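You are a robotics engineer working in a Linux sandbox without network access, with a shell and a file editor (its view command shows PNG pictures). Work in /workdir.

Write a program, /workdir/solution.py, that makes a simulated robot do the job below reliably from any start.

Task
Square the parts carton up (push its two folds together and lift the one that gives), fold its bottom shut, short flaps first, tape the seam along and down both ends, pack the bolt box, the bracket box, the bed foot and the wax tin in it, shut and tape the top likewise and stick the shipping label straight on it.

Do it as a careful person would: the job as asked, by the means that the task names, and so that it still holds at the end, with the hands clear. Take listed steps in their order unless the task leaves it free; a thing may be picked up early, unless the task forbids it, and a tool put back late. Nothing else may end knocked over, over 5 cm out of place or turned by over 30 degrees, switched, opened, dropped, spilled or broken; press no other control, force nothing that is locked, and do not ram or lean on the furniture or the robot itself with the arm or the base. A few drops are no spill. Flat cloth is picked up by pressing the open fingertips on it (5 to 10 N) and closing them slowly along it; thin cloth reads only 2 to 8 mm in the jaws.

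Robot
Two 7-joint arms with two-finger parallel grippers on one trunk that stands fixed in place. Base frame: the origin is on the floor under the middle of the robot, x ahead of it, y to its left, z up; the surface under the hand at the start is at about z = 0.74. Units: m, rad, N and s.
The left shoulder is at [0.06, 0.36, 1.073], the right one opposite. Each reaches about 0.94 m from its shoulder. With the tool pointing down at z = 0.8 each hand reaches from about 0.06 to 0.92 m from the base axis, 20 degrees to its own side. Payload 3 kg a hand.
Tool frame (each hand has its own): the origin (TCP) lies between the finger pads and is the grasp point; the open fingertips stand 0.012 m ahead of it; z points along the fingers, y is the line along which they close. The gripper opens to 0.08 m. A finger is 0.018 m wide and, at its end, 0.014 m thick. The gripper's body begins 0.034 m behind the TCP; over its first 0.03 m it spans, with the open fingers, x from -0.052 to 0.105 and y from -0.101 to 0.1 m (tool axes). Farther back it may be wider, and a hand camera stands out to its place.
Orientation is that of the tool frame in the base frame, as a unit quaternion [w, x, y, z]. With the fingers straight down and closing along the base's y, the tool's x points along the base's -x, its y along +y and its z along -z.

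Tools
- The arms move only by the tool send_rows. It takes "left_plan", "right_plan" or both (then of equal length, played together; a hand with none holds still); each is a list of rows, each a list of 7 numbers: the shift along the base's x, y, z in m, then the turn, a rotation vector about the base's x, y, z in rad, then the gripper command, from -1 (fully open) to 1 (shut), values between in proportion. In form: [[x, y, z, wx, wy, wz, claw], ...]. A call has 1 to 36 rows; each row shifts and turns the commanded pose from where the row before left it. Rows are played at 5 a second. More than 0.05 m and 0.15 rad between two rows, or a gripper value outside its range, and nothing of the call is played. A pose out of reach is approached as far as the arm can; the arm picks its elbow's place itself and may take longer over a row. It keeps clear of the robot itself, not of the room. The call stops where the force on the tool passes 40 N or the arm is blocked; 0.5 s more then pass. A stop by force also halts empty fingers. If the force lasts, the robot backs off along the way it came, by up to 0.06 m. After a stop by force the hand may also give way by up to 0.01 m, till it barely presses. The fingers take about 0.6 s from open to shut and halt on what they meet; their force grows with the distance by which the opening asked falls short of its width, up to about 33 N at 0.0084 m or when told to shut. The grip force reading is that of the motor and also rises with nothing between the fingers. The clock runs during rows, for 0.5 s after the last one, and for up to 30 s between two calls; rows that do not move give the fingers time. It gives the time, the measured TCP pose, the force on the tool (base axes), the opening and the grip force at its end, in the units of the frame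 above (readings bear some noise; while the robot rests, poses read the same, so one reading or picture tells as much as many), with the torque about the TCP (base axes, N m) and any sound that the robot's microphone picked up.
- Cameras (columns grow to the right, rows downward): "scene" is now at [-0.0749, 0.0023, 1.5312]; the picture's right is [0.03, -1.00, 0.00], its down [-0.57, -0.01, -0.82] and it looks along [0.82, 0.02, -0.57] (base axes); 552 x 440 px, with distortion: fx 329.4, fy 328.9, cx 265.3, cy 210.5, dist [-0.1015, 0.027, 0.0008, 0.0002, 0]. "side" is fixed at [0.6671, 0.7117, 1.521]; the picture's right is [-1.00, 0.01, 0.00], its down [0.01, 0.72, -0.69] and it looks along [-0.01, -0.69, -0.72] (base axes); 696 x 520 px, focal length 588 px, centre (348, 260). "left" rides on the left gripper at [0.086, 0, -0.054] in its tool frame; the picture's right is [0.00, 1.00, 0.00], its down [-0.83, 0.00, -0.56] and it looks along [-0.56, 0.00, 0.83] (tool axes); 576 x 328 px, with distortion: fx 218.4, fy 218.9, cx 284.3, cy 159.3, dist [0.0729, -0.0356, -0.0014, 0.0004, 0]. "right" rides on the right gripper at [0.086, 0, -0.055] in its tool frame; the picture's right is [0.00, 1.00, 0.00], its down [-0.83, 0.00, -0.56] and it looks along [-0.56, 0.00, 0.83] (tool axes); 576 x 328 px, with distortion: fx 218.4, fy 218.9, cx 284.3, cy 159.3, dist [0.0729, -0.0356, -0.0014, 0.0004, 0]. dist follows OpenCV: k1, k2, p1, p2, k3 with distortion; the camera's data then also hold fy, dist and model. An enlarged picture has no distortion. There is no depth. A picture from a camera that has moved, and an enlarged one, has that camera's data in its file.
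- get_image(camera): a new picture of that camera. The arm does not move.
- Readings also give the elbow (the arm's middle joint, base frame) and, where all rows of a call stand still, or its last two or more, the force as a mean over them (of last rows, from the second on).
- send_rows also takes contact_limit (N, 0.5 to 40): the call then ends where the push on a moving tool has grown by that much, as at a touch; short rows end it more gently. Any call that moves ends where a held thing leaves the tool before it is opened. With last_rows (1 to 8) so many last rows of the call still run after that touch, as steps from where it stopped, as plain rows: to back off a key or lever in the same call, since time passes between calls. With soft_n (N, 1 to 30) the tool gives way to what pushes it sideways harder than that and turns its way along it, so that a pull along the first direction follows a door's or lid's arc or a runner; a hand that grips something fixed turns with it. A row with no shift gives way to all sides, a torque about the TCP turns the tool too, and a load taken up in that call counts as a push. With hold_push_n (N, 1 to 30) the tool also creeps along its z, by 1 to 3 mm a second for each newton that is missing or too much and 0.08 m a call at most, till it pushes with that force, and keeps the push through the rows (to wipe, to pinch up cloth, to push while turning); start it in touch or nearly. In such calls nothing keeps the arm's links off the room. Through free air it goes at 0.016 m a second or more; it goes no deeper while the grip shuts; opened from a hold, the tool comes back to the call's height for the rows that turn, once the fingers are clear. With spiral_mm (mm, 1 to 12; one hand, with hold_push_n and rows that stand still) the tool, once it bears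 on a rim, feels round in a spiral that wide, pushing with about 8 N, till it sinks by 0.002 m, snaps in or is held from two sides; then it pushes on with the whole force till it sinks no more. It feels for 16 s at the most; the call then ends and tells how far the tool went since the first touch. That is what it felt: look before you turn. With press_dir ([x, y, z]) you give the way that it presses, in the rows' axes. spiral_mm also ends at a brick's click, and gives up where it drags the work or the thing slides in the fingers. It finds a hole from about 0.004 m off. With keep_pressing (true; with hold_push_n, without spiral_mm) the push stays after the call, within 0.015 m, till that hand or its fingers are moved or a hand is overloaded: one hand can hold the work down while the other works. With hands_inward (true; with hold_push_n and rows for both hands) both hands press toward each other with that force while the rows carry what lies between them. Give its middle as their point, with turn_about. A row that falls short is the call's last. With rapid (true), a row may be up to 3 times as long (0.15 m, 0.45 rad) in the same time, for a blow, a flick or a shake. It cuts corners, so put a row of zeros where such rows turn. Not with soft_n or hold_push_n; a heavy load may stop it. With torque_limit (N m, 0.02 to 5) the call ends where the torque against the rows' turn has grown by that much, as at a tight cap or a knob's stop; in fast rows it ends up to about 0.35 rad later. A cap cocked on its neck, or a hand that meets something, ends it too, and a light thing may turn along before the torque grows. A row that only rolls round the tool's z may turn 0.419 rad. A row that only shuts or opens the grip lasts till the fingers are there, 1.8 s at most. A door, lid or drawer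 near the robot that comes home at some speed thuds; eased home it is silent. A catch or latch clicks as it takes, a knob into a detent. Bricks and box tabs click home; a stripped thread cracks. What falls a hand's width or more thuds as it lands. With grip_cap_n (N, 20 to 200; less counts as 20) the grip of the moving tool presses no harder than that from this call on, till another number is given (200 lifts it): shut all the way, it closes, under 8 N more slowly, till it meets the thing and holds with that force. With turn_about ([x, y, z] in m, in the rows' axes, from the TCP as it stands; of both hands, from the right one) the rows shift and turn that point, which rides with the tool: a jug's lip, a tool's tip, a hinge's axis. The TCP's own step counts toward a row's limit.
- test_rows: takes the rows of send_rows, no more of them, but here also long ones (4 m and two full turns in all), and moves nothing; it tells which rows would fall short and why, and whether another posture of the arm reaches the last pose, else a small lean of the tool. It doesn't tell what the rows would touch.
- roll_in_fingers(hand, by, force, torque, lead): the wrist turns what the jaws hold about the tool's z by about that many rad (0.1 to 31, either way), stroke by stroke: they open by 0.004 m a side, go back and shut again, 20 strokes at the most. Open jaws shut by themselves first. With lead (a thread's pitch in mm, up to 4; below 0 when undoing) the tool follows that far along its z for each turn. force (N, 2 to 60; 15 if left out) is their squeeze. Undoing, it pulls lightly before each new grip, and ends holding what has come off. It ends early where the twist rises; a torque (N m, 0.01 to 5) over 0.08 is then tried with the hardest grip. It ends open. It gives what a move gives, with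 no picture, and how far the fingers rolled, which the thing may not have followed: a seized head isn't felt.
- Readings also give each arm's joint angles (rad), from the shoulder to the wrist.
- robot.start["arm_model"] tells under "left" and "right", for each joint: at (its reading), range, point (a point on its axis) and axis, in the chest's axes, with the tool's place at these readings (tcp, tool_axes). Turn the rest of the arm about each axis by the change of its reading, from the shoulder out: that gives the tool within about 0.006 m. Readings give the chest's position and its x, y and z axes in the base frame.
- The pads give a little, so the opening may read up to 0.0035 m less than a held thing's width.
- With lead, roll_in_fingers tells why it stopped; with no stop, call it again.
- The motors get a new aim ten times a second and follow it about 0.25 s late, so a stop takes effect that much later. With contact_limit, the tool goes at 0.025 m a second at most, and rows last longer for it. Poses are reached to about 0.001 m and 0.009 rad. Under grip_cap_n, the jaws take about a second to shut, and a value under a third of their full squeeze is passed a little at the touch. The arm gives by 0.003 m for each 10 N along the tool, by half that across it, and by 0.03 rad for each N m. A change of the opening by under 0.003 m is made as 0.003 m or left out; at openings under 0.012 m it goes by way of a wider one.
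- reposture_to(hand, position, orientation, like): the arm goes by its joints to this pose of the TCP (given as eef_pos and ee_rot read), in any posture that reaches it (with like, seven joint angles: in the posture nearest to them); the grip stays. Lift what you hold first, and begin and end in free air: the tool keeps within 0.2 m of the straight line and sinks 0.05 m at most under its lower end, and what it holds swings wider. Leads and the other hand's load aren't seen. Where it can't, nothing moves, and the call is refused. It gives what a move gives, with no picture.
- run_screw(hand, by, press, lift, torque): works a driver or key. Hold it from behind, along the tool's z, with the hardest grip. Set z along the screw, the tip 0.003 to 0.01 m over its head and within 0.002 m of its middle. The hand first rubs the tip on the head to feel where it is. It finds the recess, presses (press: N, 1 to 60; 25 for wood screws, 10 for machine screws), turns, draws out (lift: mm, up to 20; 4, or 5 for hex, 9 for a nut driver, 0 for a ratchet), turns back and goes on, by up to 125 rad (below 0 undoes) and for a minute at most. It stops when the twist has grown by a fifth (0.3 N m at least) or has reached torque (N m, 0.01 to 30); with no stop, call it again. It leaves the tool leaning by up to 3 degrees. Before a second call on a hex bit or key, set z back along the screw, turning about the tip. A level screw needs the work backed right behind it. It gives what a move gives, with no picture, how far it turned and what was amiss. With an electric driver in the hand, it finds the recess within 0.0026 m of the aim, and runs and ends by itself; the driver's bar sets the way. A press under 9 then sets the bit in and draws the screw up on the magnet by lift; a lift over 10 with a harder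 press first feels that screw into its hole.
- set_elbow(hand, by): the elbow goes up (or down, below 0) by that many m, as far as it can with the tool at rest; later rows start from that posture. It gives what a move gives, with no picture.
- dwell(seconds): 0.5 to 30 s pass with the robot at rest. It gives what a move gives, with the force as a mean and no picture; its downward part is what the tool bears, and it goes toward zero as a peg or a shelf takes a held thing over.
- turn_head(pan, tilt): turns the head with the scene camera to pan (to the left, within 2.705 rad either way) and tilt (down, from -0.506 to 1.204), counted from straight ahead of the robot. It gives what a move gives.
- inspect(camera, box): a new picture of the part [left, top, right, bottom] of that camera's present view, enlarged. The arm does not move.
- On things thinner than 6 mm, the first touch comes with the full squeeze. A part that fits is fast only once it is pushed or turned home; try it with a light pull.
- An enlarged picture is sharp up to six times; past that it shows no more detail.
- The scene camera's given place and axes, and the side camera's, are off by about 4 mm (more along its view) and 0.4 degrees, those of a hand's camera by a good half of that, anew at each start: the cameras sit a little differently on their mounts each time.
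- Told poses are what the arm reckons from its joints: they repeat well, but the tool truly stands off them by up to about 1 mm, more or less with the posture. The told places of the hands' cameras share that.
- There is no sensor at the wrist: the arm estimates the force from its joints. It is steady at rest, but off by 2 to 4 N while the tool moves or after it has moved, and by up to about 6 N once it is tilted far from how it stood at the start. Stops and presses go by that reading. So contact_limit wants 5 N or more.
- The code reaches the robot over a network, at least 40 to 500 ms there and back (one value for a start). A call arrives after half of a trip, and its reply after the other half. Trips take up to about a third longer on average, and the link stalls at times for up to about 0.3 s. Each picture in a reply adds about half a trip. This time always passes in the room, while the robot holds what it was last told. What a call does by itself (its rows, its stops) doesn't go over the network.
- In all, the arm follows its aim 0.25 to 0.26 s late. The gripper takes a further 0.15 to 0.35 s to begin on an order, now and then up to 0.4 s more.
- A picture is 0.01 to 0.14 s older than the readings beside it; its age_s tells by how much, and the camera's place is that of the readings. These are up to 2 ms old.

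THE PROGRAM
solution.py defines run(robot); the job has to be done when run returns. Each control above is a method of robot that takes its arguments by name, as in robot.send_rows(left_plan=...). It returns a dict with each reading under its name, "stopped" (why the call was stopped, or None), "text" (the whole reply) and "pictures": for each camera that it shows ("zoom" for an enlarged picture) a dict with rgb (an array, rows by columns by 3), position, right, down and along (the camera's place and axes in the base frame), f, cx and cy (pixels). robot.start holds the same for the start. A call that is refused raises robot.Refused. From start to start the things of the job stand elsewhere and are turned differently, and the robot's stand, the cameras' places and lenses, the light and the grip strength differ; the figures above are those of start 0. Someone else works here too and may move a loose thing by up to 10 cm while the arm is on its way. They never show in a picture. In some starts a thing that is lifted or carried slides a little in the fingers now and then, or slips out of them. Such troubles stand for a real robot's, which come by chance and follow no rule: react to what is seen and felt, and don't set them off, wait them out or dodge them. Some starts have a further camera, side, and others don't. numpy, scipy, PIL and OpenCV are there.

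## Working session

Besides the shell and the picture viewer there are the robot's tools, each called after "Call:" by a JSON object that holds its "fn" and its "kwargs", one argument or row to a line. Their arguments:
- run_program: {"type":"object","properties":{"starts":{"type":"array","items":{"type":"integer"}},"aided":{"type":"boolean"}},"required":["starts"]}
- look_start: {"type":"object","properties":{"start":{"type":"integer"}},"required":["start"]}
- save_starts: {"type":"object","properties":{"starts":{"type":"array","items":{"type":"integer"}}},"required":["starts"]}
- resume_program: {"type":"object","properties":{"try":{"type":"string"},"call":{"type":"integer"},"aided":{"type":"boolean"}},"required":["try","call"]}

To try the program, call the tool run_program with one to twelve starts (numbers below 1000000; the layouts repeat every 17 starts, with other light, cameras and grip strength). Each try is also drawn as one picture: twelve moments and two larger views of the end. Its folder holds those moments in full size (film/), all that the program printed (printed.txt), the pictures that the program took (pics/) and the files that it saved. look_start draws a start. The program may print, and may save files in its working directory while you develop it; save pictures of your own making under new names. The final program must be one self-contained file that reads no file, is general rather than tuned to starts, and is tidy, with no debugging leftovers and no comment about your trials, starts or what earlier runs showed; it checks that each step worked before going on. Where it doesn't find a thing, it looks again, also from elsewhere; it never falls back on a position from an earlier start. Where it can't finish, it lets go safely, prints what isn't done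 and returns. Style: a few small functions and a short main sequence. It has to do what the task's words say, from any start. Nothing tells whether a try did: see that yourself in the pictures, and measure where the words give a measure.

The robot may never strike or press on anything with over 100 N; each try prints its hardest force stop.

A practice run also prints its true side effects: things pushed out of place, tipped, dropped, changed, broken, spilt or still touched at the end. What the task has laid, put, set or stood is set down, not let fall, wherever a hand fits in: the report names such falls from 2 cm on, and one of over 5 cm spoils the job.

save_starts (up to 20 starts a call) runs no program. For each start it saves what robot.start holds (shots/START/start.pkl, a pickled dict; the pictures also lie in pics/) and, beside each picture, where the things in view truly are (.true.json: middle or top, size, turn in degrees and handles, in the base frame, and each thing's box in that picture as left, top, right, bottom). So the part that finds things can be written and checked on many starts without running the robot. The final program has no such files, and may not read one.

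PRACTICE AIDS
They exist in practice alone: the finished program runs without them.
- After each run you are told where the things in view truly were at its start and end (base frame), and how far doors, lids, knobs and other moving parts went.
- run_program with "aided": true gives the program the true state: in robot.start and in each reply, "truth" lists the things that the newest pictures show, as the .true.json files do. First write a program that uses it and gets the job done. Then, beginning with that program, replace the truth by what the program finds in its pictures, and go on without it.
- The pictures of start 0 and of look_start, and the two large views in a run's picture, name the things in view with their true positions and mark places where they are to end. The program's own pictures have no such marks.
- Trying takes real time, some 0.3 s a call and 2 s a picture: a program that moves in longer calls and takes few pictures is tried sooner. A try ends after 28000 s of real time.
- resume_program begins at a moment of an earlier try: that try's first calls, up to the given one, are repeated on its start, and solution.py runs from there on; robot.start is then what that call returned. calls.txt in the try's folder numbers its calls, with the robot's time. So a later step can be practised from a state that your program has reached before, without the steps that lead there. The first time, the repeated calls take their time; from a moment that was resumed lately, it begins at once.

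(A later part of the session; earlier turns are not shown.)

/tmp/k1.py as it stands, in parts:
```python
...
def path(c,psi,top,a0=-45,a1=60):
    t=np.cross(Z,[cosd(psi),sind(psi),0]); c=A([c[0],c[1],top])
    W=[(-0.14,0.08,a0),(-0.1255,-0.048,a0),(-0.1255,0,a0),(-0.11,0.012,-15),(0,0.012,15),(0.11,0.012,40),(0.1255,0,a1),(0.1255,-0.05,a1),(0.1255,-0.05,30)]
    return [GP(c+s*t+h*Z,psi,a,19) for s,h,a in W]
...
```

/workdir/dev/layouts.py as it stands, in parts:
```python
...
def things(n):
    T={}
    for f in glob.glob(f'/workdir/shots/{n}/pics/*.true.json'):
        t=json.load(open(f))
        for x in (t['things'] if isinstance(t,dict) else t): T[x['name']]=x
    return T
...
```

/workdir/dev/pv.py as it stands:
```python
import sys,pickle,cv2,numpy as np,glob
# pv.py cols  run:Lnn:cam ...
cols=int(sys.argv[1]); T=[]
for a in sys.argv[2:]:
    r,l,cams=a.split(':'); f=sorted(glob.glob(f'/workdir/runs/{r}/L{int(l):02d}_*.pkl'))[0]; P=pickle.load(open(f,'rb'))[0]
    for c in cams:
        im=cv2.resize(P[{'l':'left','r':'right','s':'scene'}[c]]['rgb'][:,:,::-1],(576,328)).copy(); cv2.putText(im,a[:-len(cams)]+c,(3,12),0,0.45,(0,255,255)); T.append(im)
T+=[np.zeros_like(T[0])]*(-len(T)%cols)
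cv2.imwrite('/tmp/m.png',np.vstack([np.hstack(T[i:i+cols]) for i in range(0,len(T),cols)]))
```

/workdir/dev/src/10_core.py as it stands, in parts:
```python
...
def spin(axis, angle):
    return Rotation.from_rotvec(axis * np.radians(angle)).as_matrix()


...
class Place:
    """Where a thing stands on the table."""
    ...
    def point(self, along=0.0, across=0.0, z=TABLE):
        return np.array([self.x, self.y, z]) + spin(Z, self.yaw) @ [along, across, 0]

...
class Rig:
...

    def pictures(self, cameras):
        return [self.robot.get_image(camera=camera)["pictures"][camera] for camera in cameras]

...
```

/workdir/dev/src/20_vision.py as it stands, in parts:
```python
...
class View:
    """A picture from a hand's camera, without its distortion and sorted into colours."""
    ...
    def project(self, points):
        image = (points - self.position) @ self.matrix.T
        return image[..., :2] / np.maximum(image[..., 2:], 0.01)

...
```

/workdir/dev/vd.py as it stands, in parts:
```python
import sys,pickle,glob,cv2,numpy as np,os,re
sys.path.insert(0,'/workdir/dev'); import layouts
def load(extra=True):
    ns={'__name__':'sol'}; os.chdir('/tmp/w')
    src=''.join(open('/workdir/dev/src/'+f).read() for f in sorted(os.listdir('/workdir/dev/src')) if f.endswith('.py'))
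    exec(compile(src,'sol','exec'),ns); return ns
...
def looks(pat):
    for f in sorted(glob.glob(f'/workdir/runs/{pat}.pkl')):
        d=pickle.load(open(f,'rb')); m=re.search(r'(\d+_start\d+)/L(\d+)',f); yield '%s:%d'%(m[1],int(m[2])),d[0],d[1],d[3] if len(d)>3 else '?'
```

View /tmp/m.png

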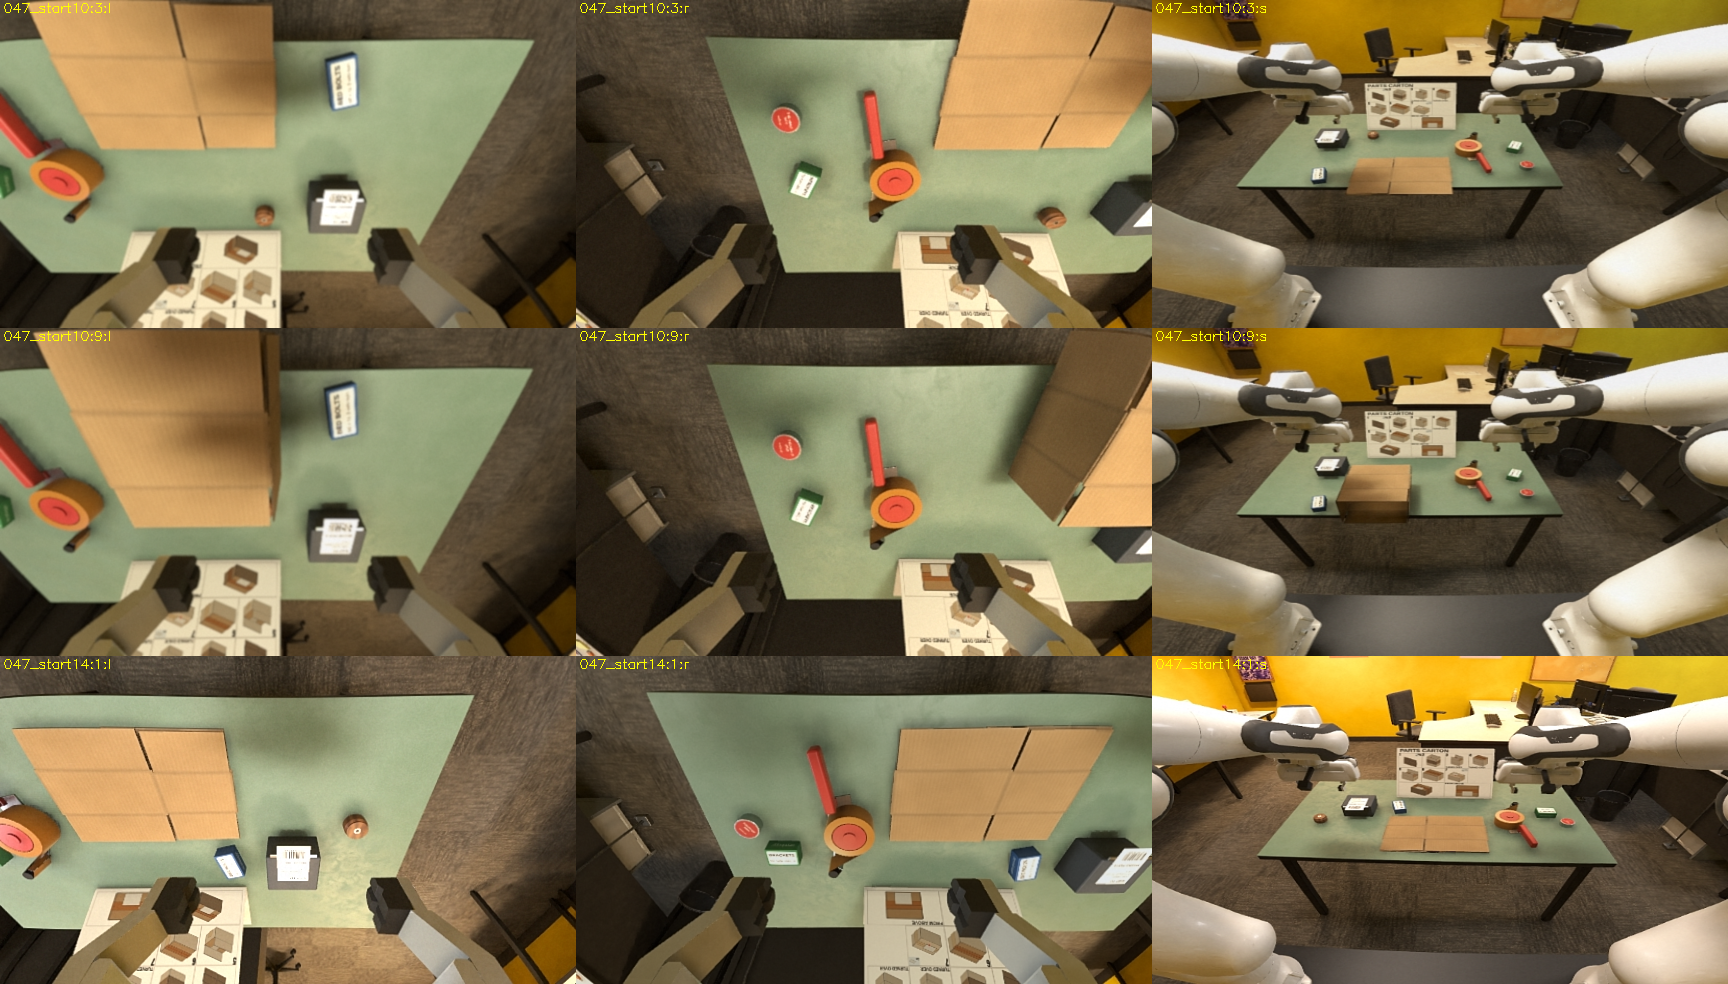

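```bash
mkdir -p /tmp/w; cat > /workdir/dev/cm.py <<'EOF'
import sys; sys.path.insert(0,'/workdir/dev'); import vd; globals().update(vd.load()); import glob
COL=dict(red=(0,0,255),orange=(0,160,255),white=(255,255,255),blue=(255,60,0),green=(0,255,0),grey=(200,0,200),table=(60,90,60),brown=(40,80,140))
def classmap(v):
    im=sum(v.shares[k][...,None]*np.array(c) for k,c in COL.items() if k in v.shares)*(0.4+0.6*v.known[...,None])
    return np.clip(im,0,255).astype(np.uint8)
def getP(r,l):
    if r[0]=='s': return pickle.load(open(f'/workdir/shots/{r[1:]}/start.pkl','rb'))['pictures']
    return pickle.load(open(sorted(glob.glob(f'/workdir/runs/{r}/L{int(l):02d}_*.pkl'))[0],'rb'))[0]
if __name__=='sol' and sys.argv[0].endswith('cm.py'):
    cols=int(sys.argv[1]); T=[]
    for a in sys.argv[2:]:
        r,l,cams=a.split(':'); P=getP(r,l)
        for c in cams:
            im=classmap(View(P[{'l':'left','r':'right'}[c]])); cv2.putText(im,a[:-len(cams)]+c,(3,12),0,0.45,(0,255,255)); T.append(im)
    T+=[np.zeros_like(T[0])]*(-len(T)%cols)
    cv2.imwrite('/tmp/m.png',np.vstack([np.hstack(T[i:i+cols]) for i in range(0,len(T),cols)]))
EOF
cd /workdir/dev; python3 cm.py 3 047_start10:3:lr 047_start10:9:l 047_start14:1:lr 047_start10:41:l 047_start10:41:r 047_start1:23:l 047_start7:22:r
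```

```text
(no output)
```

View /tmp/m.png

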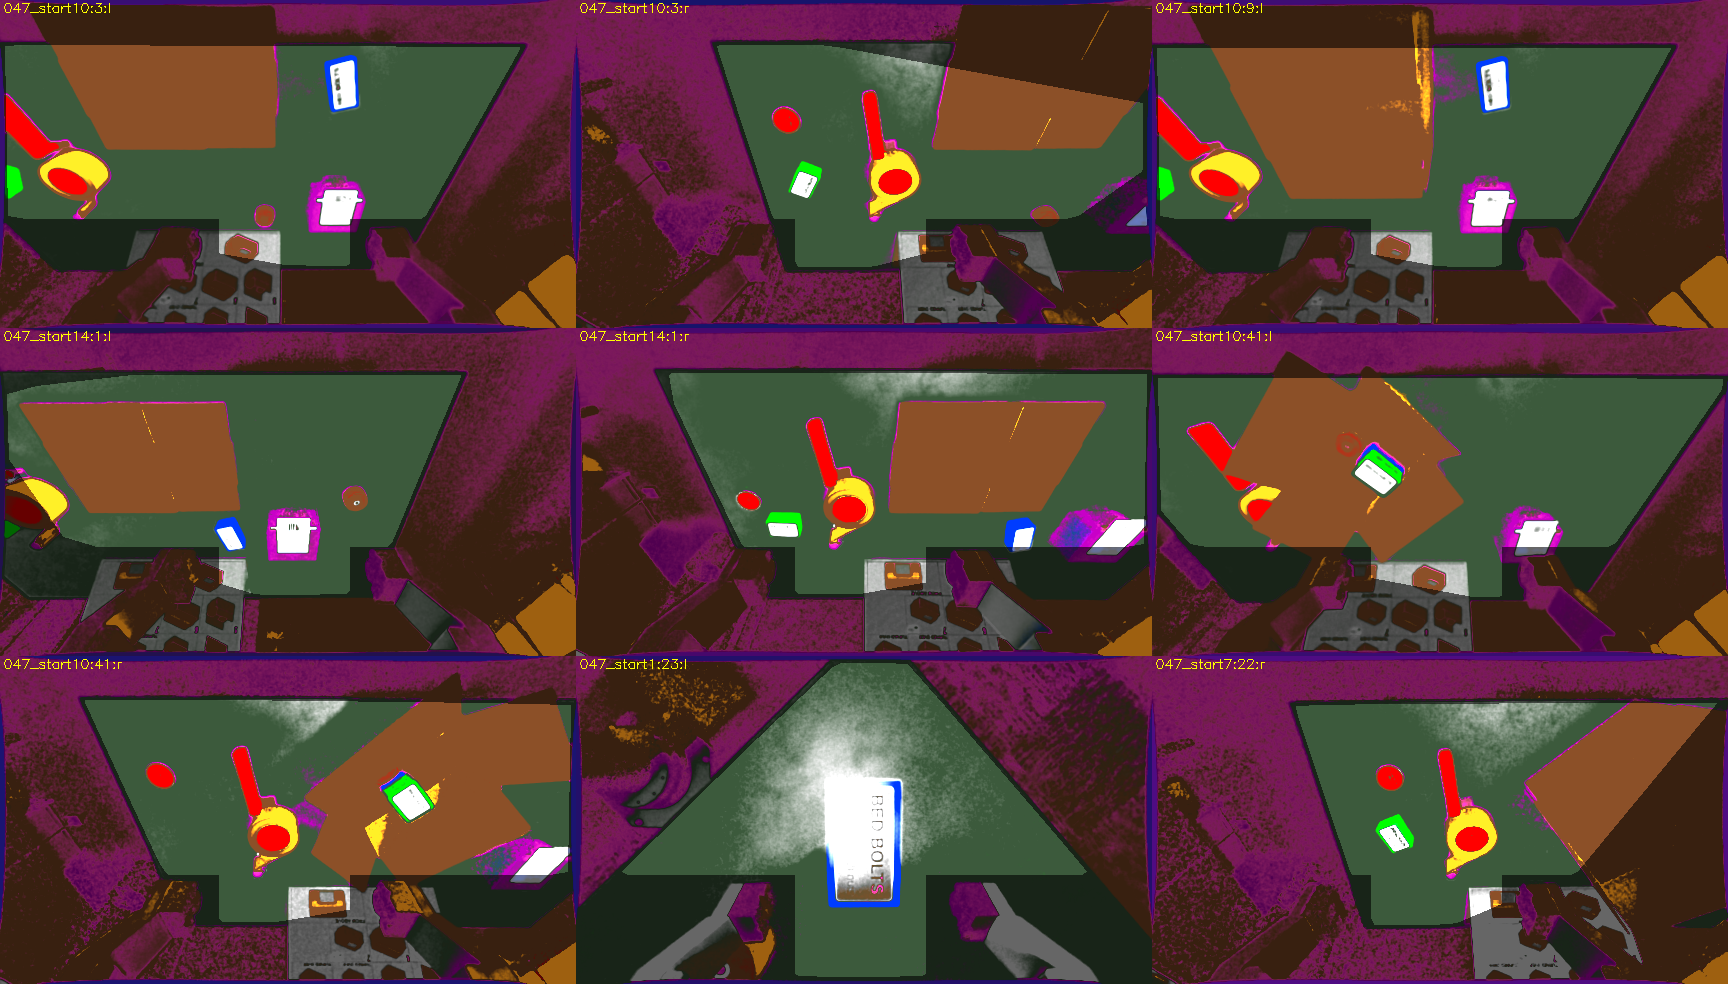

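```bash
cd /workdir/dev; for s in 1 14 7; do ls /workdir/runs/047_start$s/*.pkl | xargs -n1 basename | sed 's/.pkl//' | grep -E 'tape|label|turn' | tr '\n' ' '; echo; done; python3 pv.py 3 047_start10:17:lr 047_start10:19:l 047_start14:14:lr 047_start14:16:r 047_start14:34:lr 047_start14:37:l
```

```text
L13_tape L14_tape L15_tape L16_turn L17_turn 
L17_tape L18_tape L19_tape L20_turn L21_turn L41_tape L42_tape L43_tape L44_label L45_label L46_label 
L26_tape L27_tape L28_tape L29_turn L30_turn L53_tape L54_tape L55_tape L56_label L57_label L58_label 
```

View /tmp/m.png

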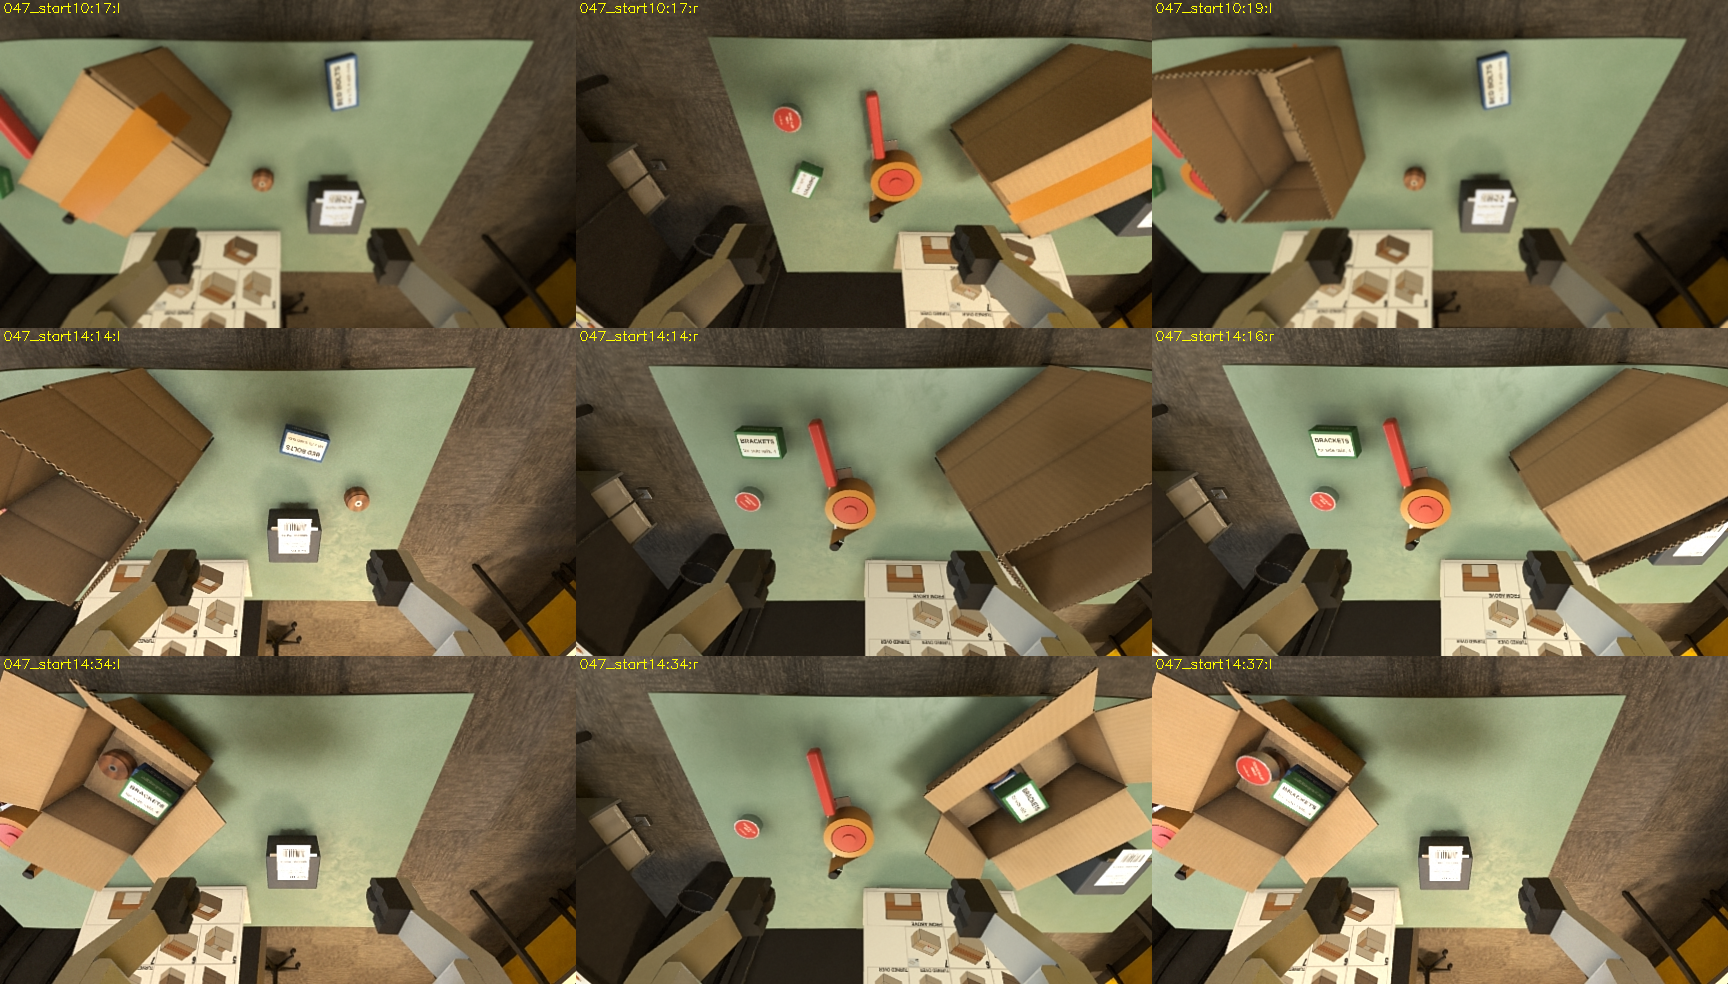

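```bash
cat > /tmp/w/rect.py <<'EOF'
import sys; sys.path.insert(0,'/workdir/dev'); import vd; globals().update(vd.load())
H={'bolt box':0.032,'bracket box':0.034,'bed foot':0.036,'wax tin':0.025,'red tape gun':0.056,'shipping label':0.075}
tiles={k:[] for k in H}
for name,P,T,step in vd.looks('047*/L*'):
    if len(P)!=1: continue
    p=next(iter(P.values()))
    k=min((k for k in H if k in T),key=lambda k:np.linalg.norm(np.array(p['position'])+0.1*np.array(p['along'])-T[k]['centre']))
    x=T[k]; pl=Place(*x['centre'][:2],x['yaw']); r=0.16 if 'gun' in k else 0.08 if 'label' in k else 0.06
    g=np.linspace(-r,r,240); U,V=np.meshgrid(g,-g)
    pts=pl.point()+np.stack([U,V,np.full_like(U,H[k])],-1)@spin(Z,pl.yaw).T
    im=cv2.remap(p['rgb'][:,:,::-1],project(p,pts).astype(np.float32),None,cv2.INTER_LINEAR)
    for t in np.arange(-0.16,0.161,0.01):
        c=int((t+r)/(2*r)*239+.5); L=8 if abs(round(t*100))%5==0 else 3
        cv2.line(im,(c,120-L),(c,120+L),(0,0,0)); cv2.line(im,(120-L,c),(120+L,c),(0,0,0))
    cv2.putText(im,name[9:],(2,10),0,0.4,(0,255,255)); tiles[k].append(im)
rows=[np.vstack((v+[np.zeros((240,240,3),np.uint8)]*3)[:3]) for v in tiles.values()]
cv2.imwrite('/tmp/m.png',np.hstack(rows))
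EOF
cd /tmp/w; python3 rect.py
```

```text
(no output)
```

View /tmp/m.png

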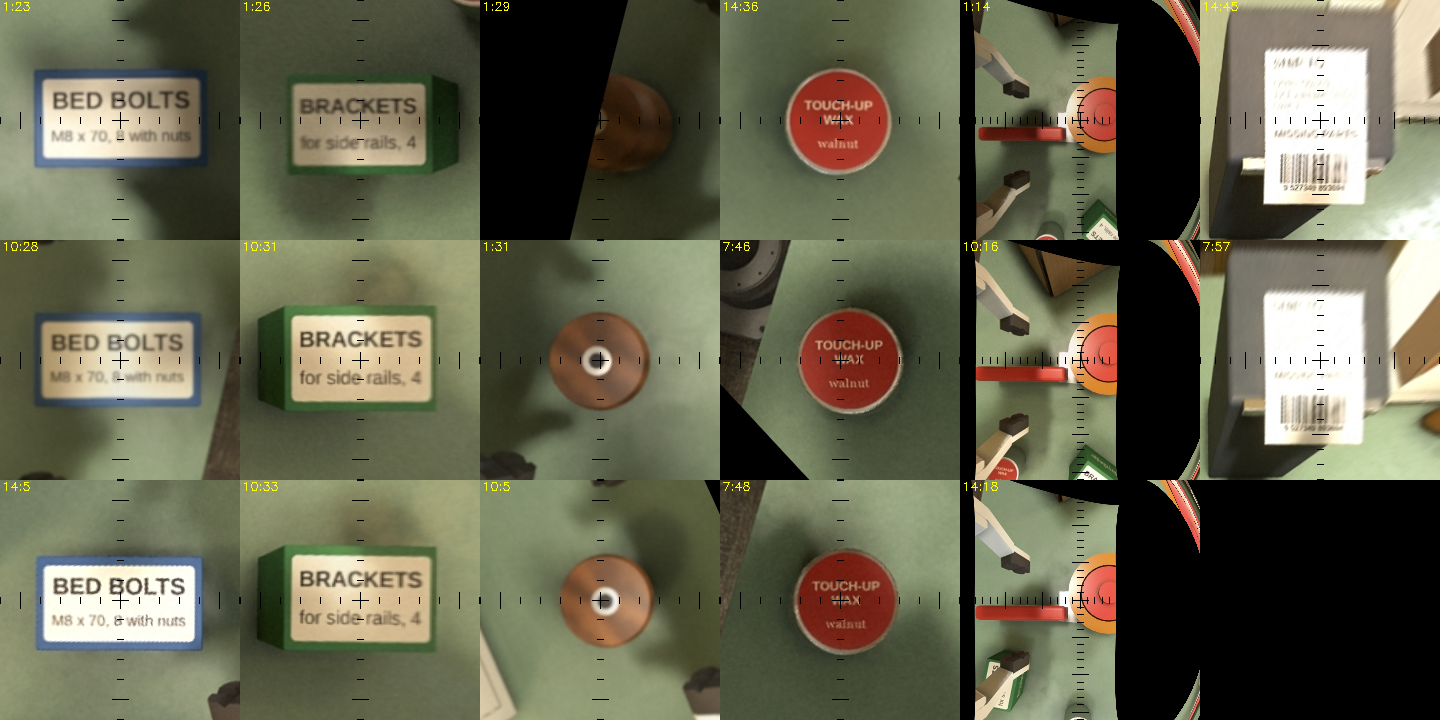

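Call:
{"fn": "save_starts", "kwargs": {
  "starts": [100,101,102,103,104,105,106,107,108,109,110,111,112,113,114,115,116,117,118,119]
}}

```text
shots/100: start.pkl, pics/000_scene.true.json, pics/000_right.true.json, pics/000_left.true.json, pics/000_side.true.json
shots/101: start.pkl, pics/000_scene.true.json, pics/000_right.true.json, pics/000_left.true.json, pics/000_side.true.json
shots/102: start.pkl, pics/000_scene.true.json, pics/000_right.true.json, pics/000_left.true.json, pics/000_side.true.json
shots/103: start.pkl, pics/000_scene.true.json, pics/000_right.true.json, pics/000_left.true.json, pics/000_side.true.json
shots/104: start.pkl, pics/000_scene.true.json, pics/000_right.true.json, pics/000_left.true.json, pics/000_side.true.json
shots/105: start.pkl, pics/000_scene.true.json, pics/000_right.true.json, pics/000_left.true.json, pics/000_side.true.json
shots/106: start.pkl, pics/000_scene.true.json, pics/000_right.true.json, pics/000_left.true.json, pics/000_side.true.json
shots/107: start.pkl, pics/000_scene.true.json, pics/000_right.true.json, pics/000_left.true.json, pics/000_side.true.json
shots/108: start.pkl, pics/000_scene.true.json, pics/000_right.true.json, pics/000_left.true.json, pics/000_side.true.json
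shots/109: start.pkl, pics/000_scene.true.json, pics/000_right.true.json, pics/000_left.true.json, pics/000_side.true.json
shots/110: start.pkl, pics/000_scene.true.json, pics/000_right.true.json, pics/000_left.true.json, pics/000_side.true.json
shots/111: start.pkl, pics/000_scene.true.json, pics/000_right.true.json, pics/000_left.true.json, pics/000_side.true.json
shots/112: start.pkl, pics/000_scene.true.json, pics/000_right.true.json, pics/000_left.true.json, pics/000_side.true.json
shots/113: start.pkl, pics/000_scene.true.json, pics/000_right.true.json, pics/000_left.true.json, pics/000_side.true.json
shots/114: start.pkl, pics/000_scene.true.json, pics/000_right.true.json, pics/000_left.true.json, pics/000_side.true.json
shots/115: start.pkl, pics/000_scene.true.json, pics/000_right.true.json, pics/000_left.true.json, pics/000_side.true.json
shots/116: start.pkl, pics/000_scene.true.json, pics/000_right.true.json, pics/000_left.true.json, pics/000_side.true.json
shots/117: start.pkl, pics/000_scene.true.json, pics/000_right.true.json, pics/000_left.true.json, pics/000_side.true.json
shots/118: start.pkl, pics/000_scene.true.json, pics/000_right.true.json, pics/000_left.true.json, pics/000_side.true.json
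shots/119: start.pkl, pics/000_scene.true.json, pics/000_right.true.json, pics/000_left.true.json, pics/000_side.true.json
```

```bash
cat > /tmp/w/sh.py <<'EOF'
import pickle,cv2,numpy as np
T=[]
for n in range(100,120):
    P=pickle.load(open(f'/workdir/shots/{n}/start.pkl','rb'))['pictures']; im=cv2.resize(P['left' if n%2 else 'right']['rgb'][:,:,::-1],(346,197),interpolation=cv2.INTER_AREA).copy()
    cv2.putText(im,str(n),(3,12),0,0.45,(0,255,255)); T.append(im)
cv2.imwrite('/tmp/m.png',np.vstack([np.hstack(T[i:i+5]) for i in range(0,20,5)]))
EOF
python3 /tmp/w/sh.py; cat /workdir/dev/layouts.py | head -30
```

```text
import json,glob,numpy as np,cv2
def things(n):
    T={}
    for f in glob.glob(f'/workdir/shots/{n}/pics/*.true.json'):
        t=json.load(open(f))
        for x in (t['things'] if isinstance(t,dict) else t): T[x['name']]=x
    return T
if __name__=='__main__':
    S=300; tiles=[]
    for n in range(17):
        T=things(n); im=np.full((170,390,3),255,np.uint8)
        P=lambda x,y:(int((0.65-y)*S),int((1.05-x)*S))
        for x in np.arange(0.5,1.01,0.1): cv2.line(im,P(x,1),P(x,-1),(225,225,225))
        for y in np.arange(-0.6,0.61,0.1): cv2.line(im,P(0,y),P(2,y),(225,225,225) if abs(y)>0.01 else (150,150,150))
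        cv2.line(im,P(0.545,1),P(0.545,-1),(0,150,0))
        for k,col in (('parts carton',(40,110,170)),('bolt box',(255,0,0)),('bracket box',(0,160,0)),('bed foot',(0,60,120)),('wax tin',(0,0,255)),('shipping label',(120,120,120)),('label feeder',(0,0,0)),('red tape gun',(0,120,255))):
            if k not in T: continue
            t=T[k]; c=np.array(t['centre'][:2]); a=np.radians(t['yaw']); u=np.array([np.cos(a),np.sin(a)]); v=np.array([-u[1],u[0]]); L,W=t['size'][:2]
            if k=='parts carton': c=c+0.075*u; L,W=0.37,0.254
            pts=[(-L/2,-W/2),(L/2,-W/2),(L/2,W/2),(-L/2,W/2)]
            if k in('bed foot','wax tin'): pts=[(0.026*np.cos(b),0.026*np.sin(b)) for b in np.arange(0,6.28,0.5)]
            if k=='red tape gun': pts=[(-.153,-.028),(.142,-.0625),(.154,-.05),(.07,.05),(.02,.062),(-.02,0.02),(-.023,-.008),(-.153,-.008)]
            cv2.polylines(im,[np.array([P(*(c+p*u+q*v)) for p,q in pts])],True,col,1,cv2.LINE_AA)
        cv2.putText(im,str(n),(3,15),0,0.5,(0,0,0)); im[-1]=0; im[:,-1]=0; tiles.append(im)
    tiles+=[np.full_like(tiles[0],255)]*3
    cv2.imwrite('/tmp/m.png',np.vstack([np.hstack(tiles[i:i+4]) for i in range(0,20,4)]))
```

View /tmp/m.png

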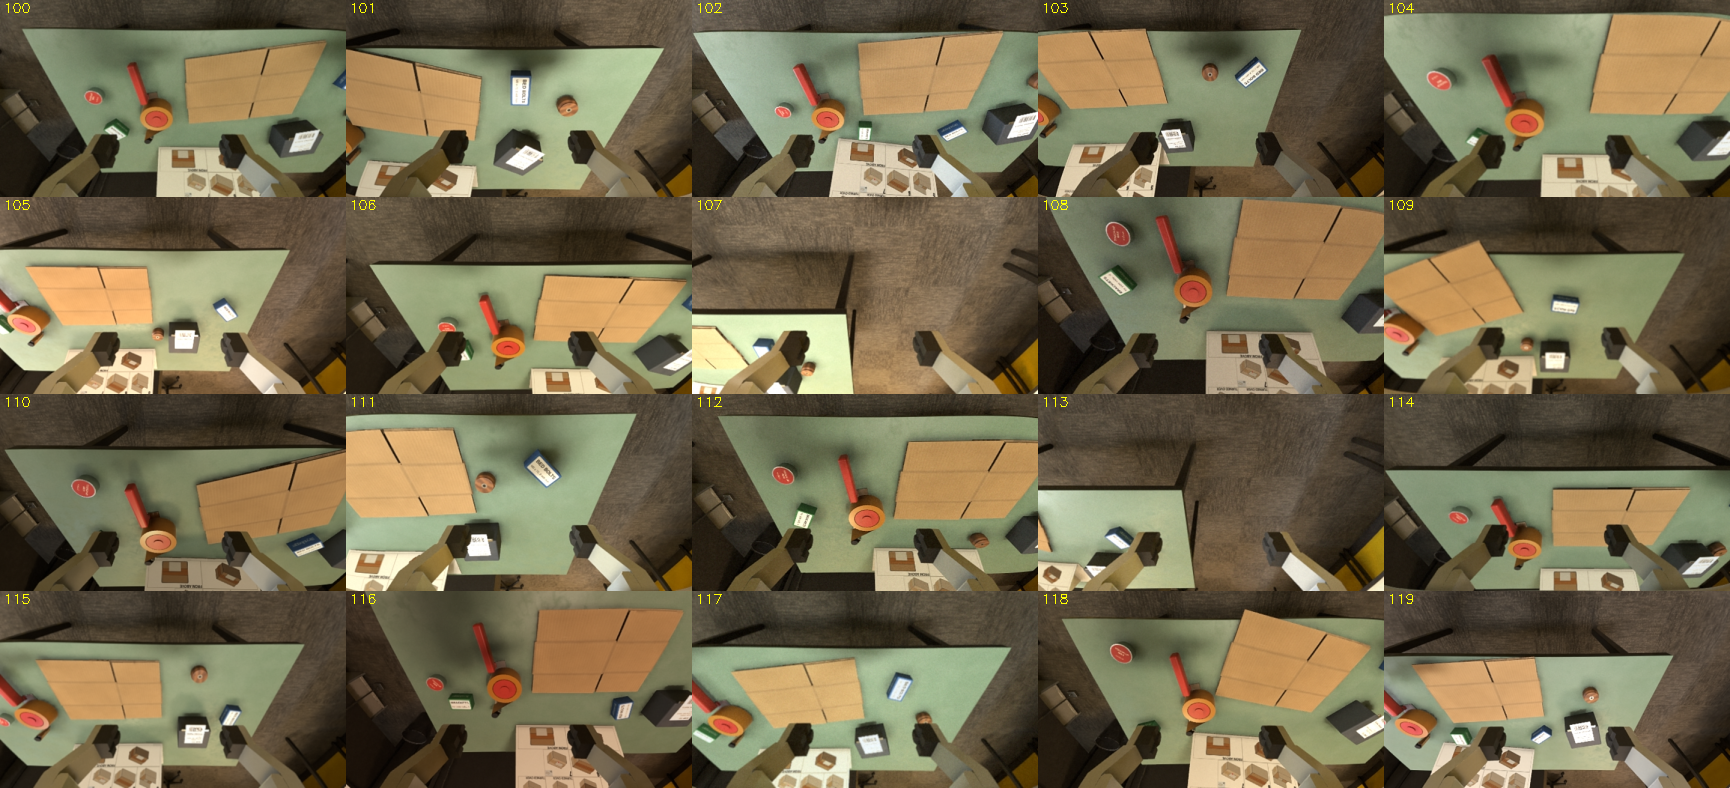

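```bash
cd /workdir/dev; python3 - <<'EOF'
import layouts,numpy as np,pickle
np.set_printoptions(precision=3,suppress=True,linewidth=200)
for n in list(range(100,120,3)):
    A,B=layouts.things(n),layouts.things(n%17)
    print(n,n%17,*[np.r_[np.array(A[k]['centre'])-B[k]['centre'],A[k]['yaw']-B[k]['yaw']] for k in('bolt box','red tape gun','parts carton')],A['bolt box']['centre'][2],A['bolt box']['size'],A['parts carton']['size'])
print([ (k,v['size']) for k,v in A.items() if 'size' in v and not k.startswith('parts carton ')])
for k in ('bolt box','bracket box','bed foot','wax tin','shipping label','red tape gun'):
    v=np.array([[*layouts.things(n)[k]['centre'],layouts.things(n)[k]['yaw']] for n in range(17)]); print(k,v.min(0),v.max(0))
EOF
```

```text
100 15 [0. 0. 0. 0.] [0. 0. 0. 0.] [0. 0. 0. 0.] 0.756 [0.085, 0.048, 0.032] [0.22, 0.101, 0.004]
103 1 [0. 0. 0. 0.] [0. 0. 0. 0.] [0. 0. 0. 0.] 0.756 [0.085, 0.048, 0.032] [0.22, 0.101, 0.004]
106 4 [0. 0. 0. 0.] [0. 0. 0. 0.] [0. 0. 0. 0.] 0.756 [0.085, 0.048, 0.032] [0.22, 0.101, 0.004]
109 7 [0. 0. 0. 0.] [0. 0. 0. 0.] [0. 0. 0. 0.] 0.756 [0.085, 0.048, 0.032] [0.22, 0.101, 0.004]
112 10 [0. 0. 0. 0.] [0. 0. 0. 0.] [0. 0. 0. 0.] 0.756 [0.085, 0.048, 0.032] [0.22, 0.101, 0.004]Traceback (most recent call last):
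  File "<stdin>", line 5, in <module>
KeyError: 'red tape gun'
```

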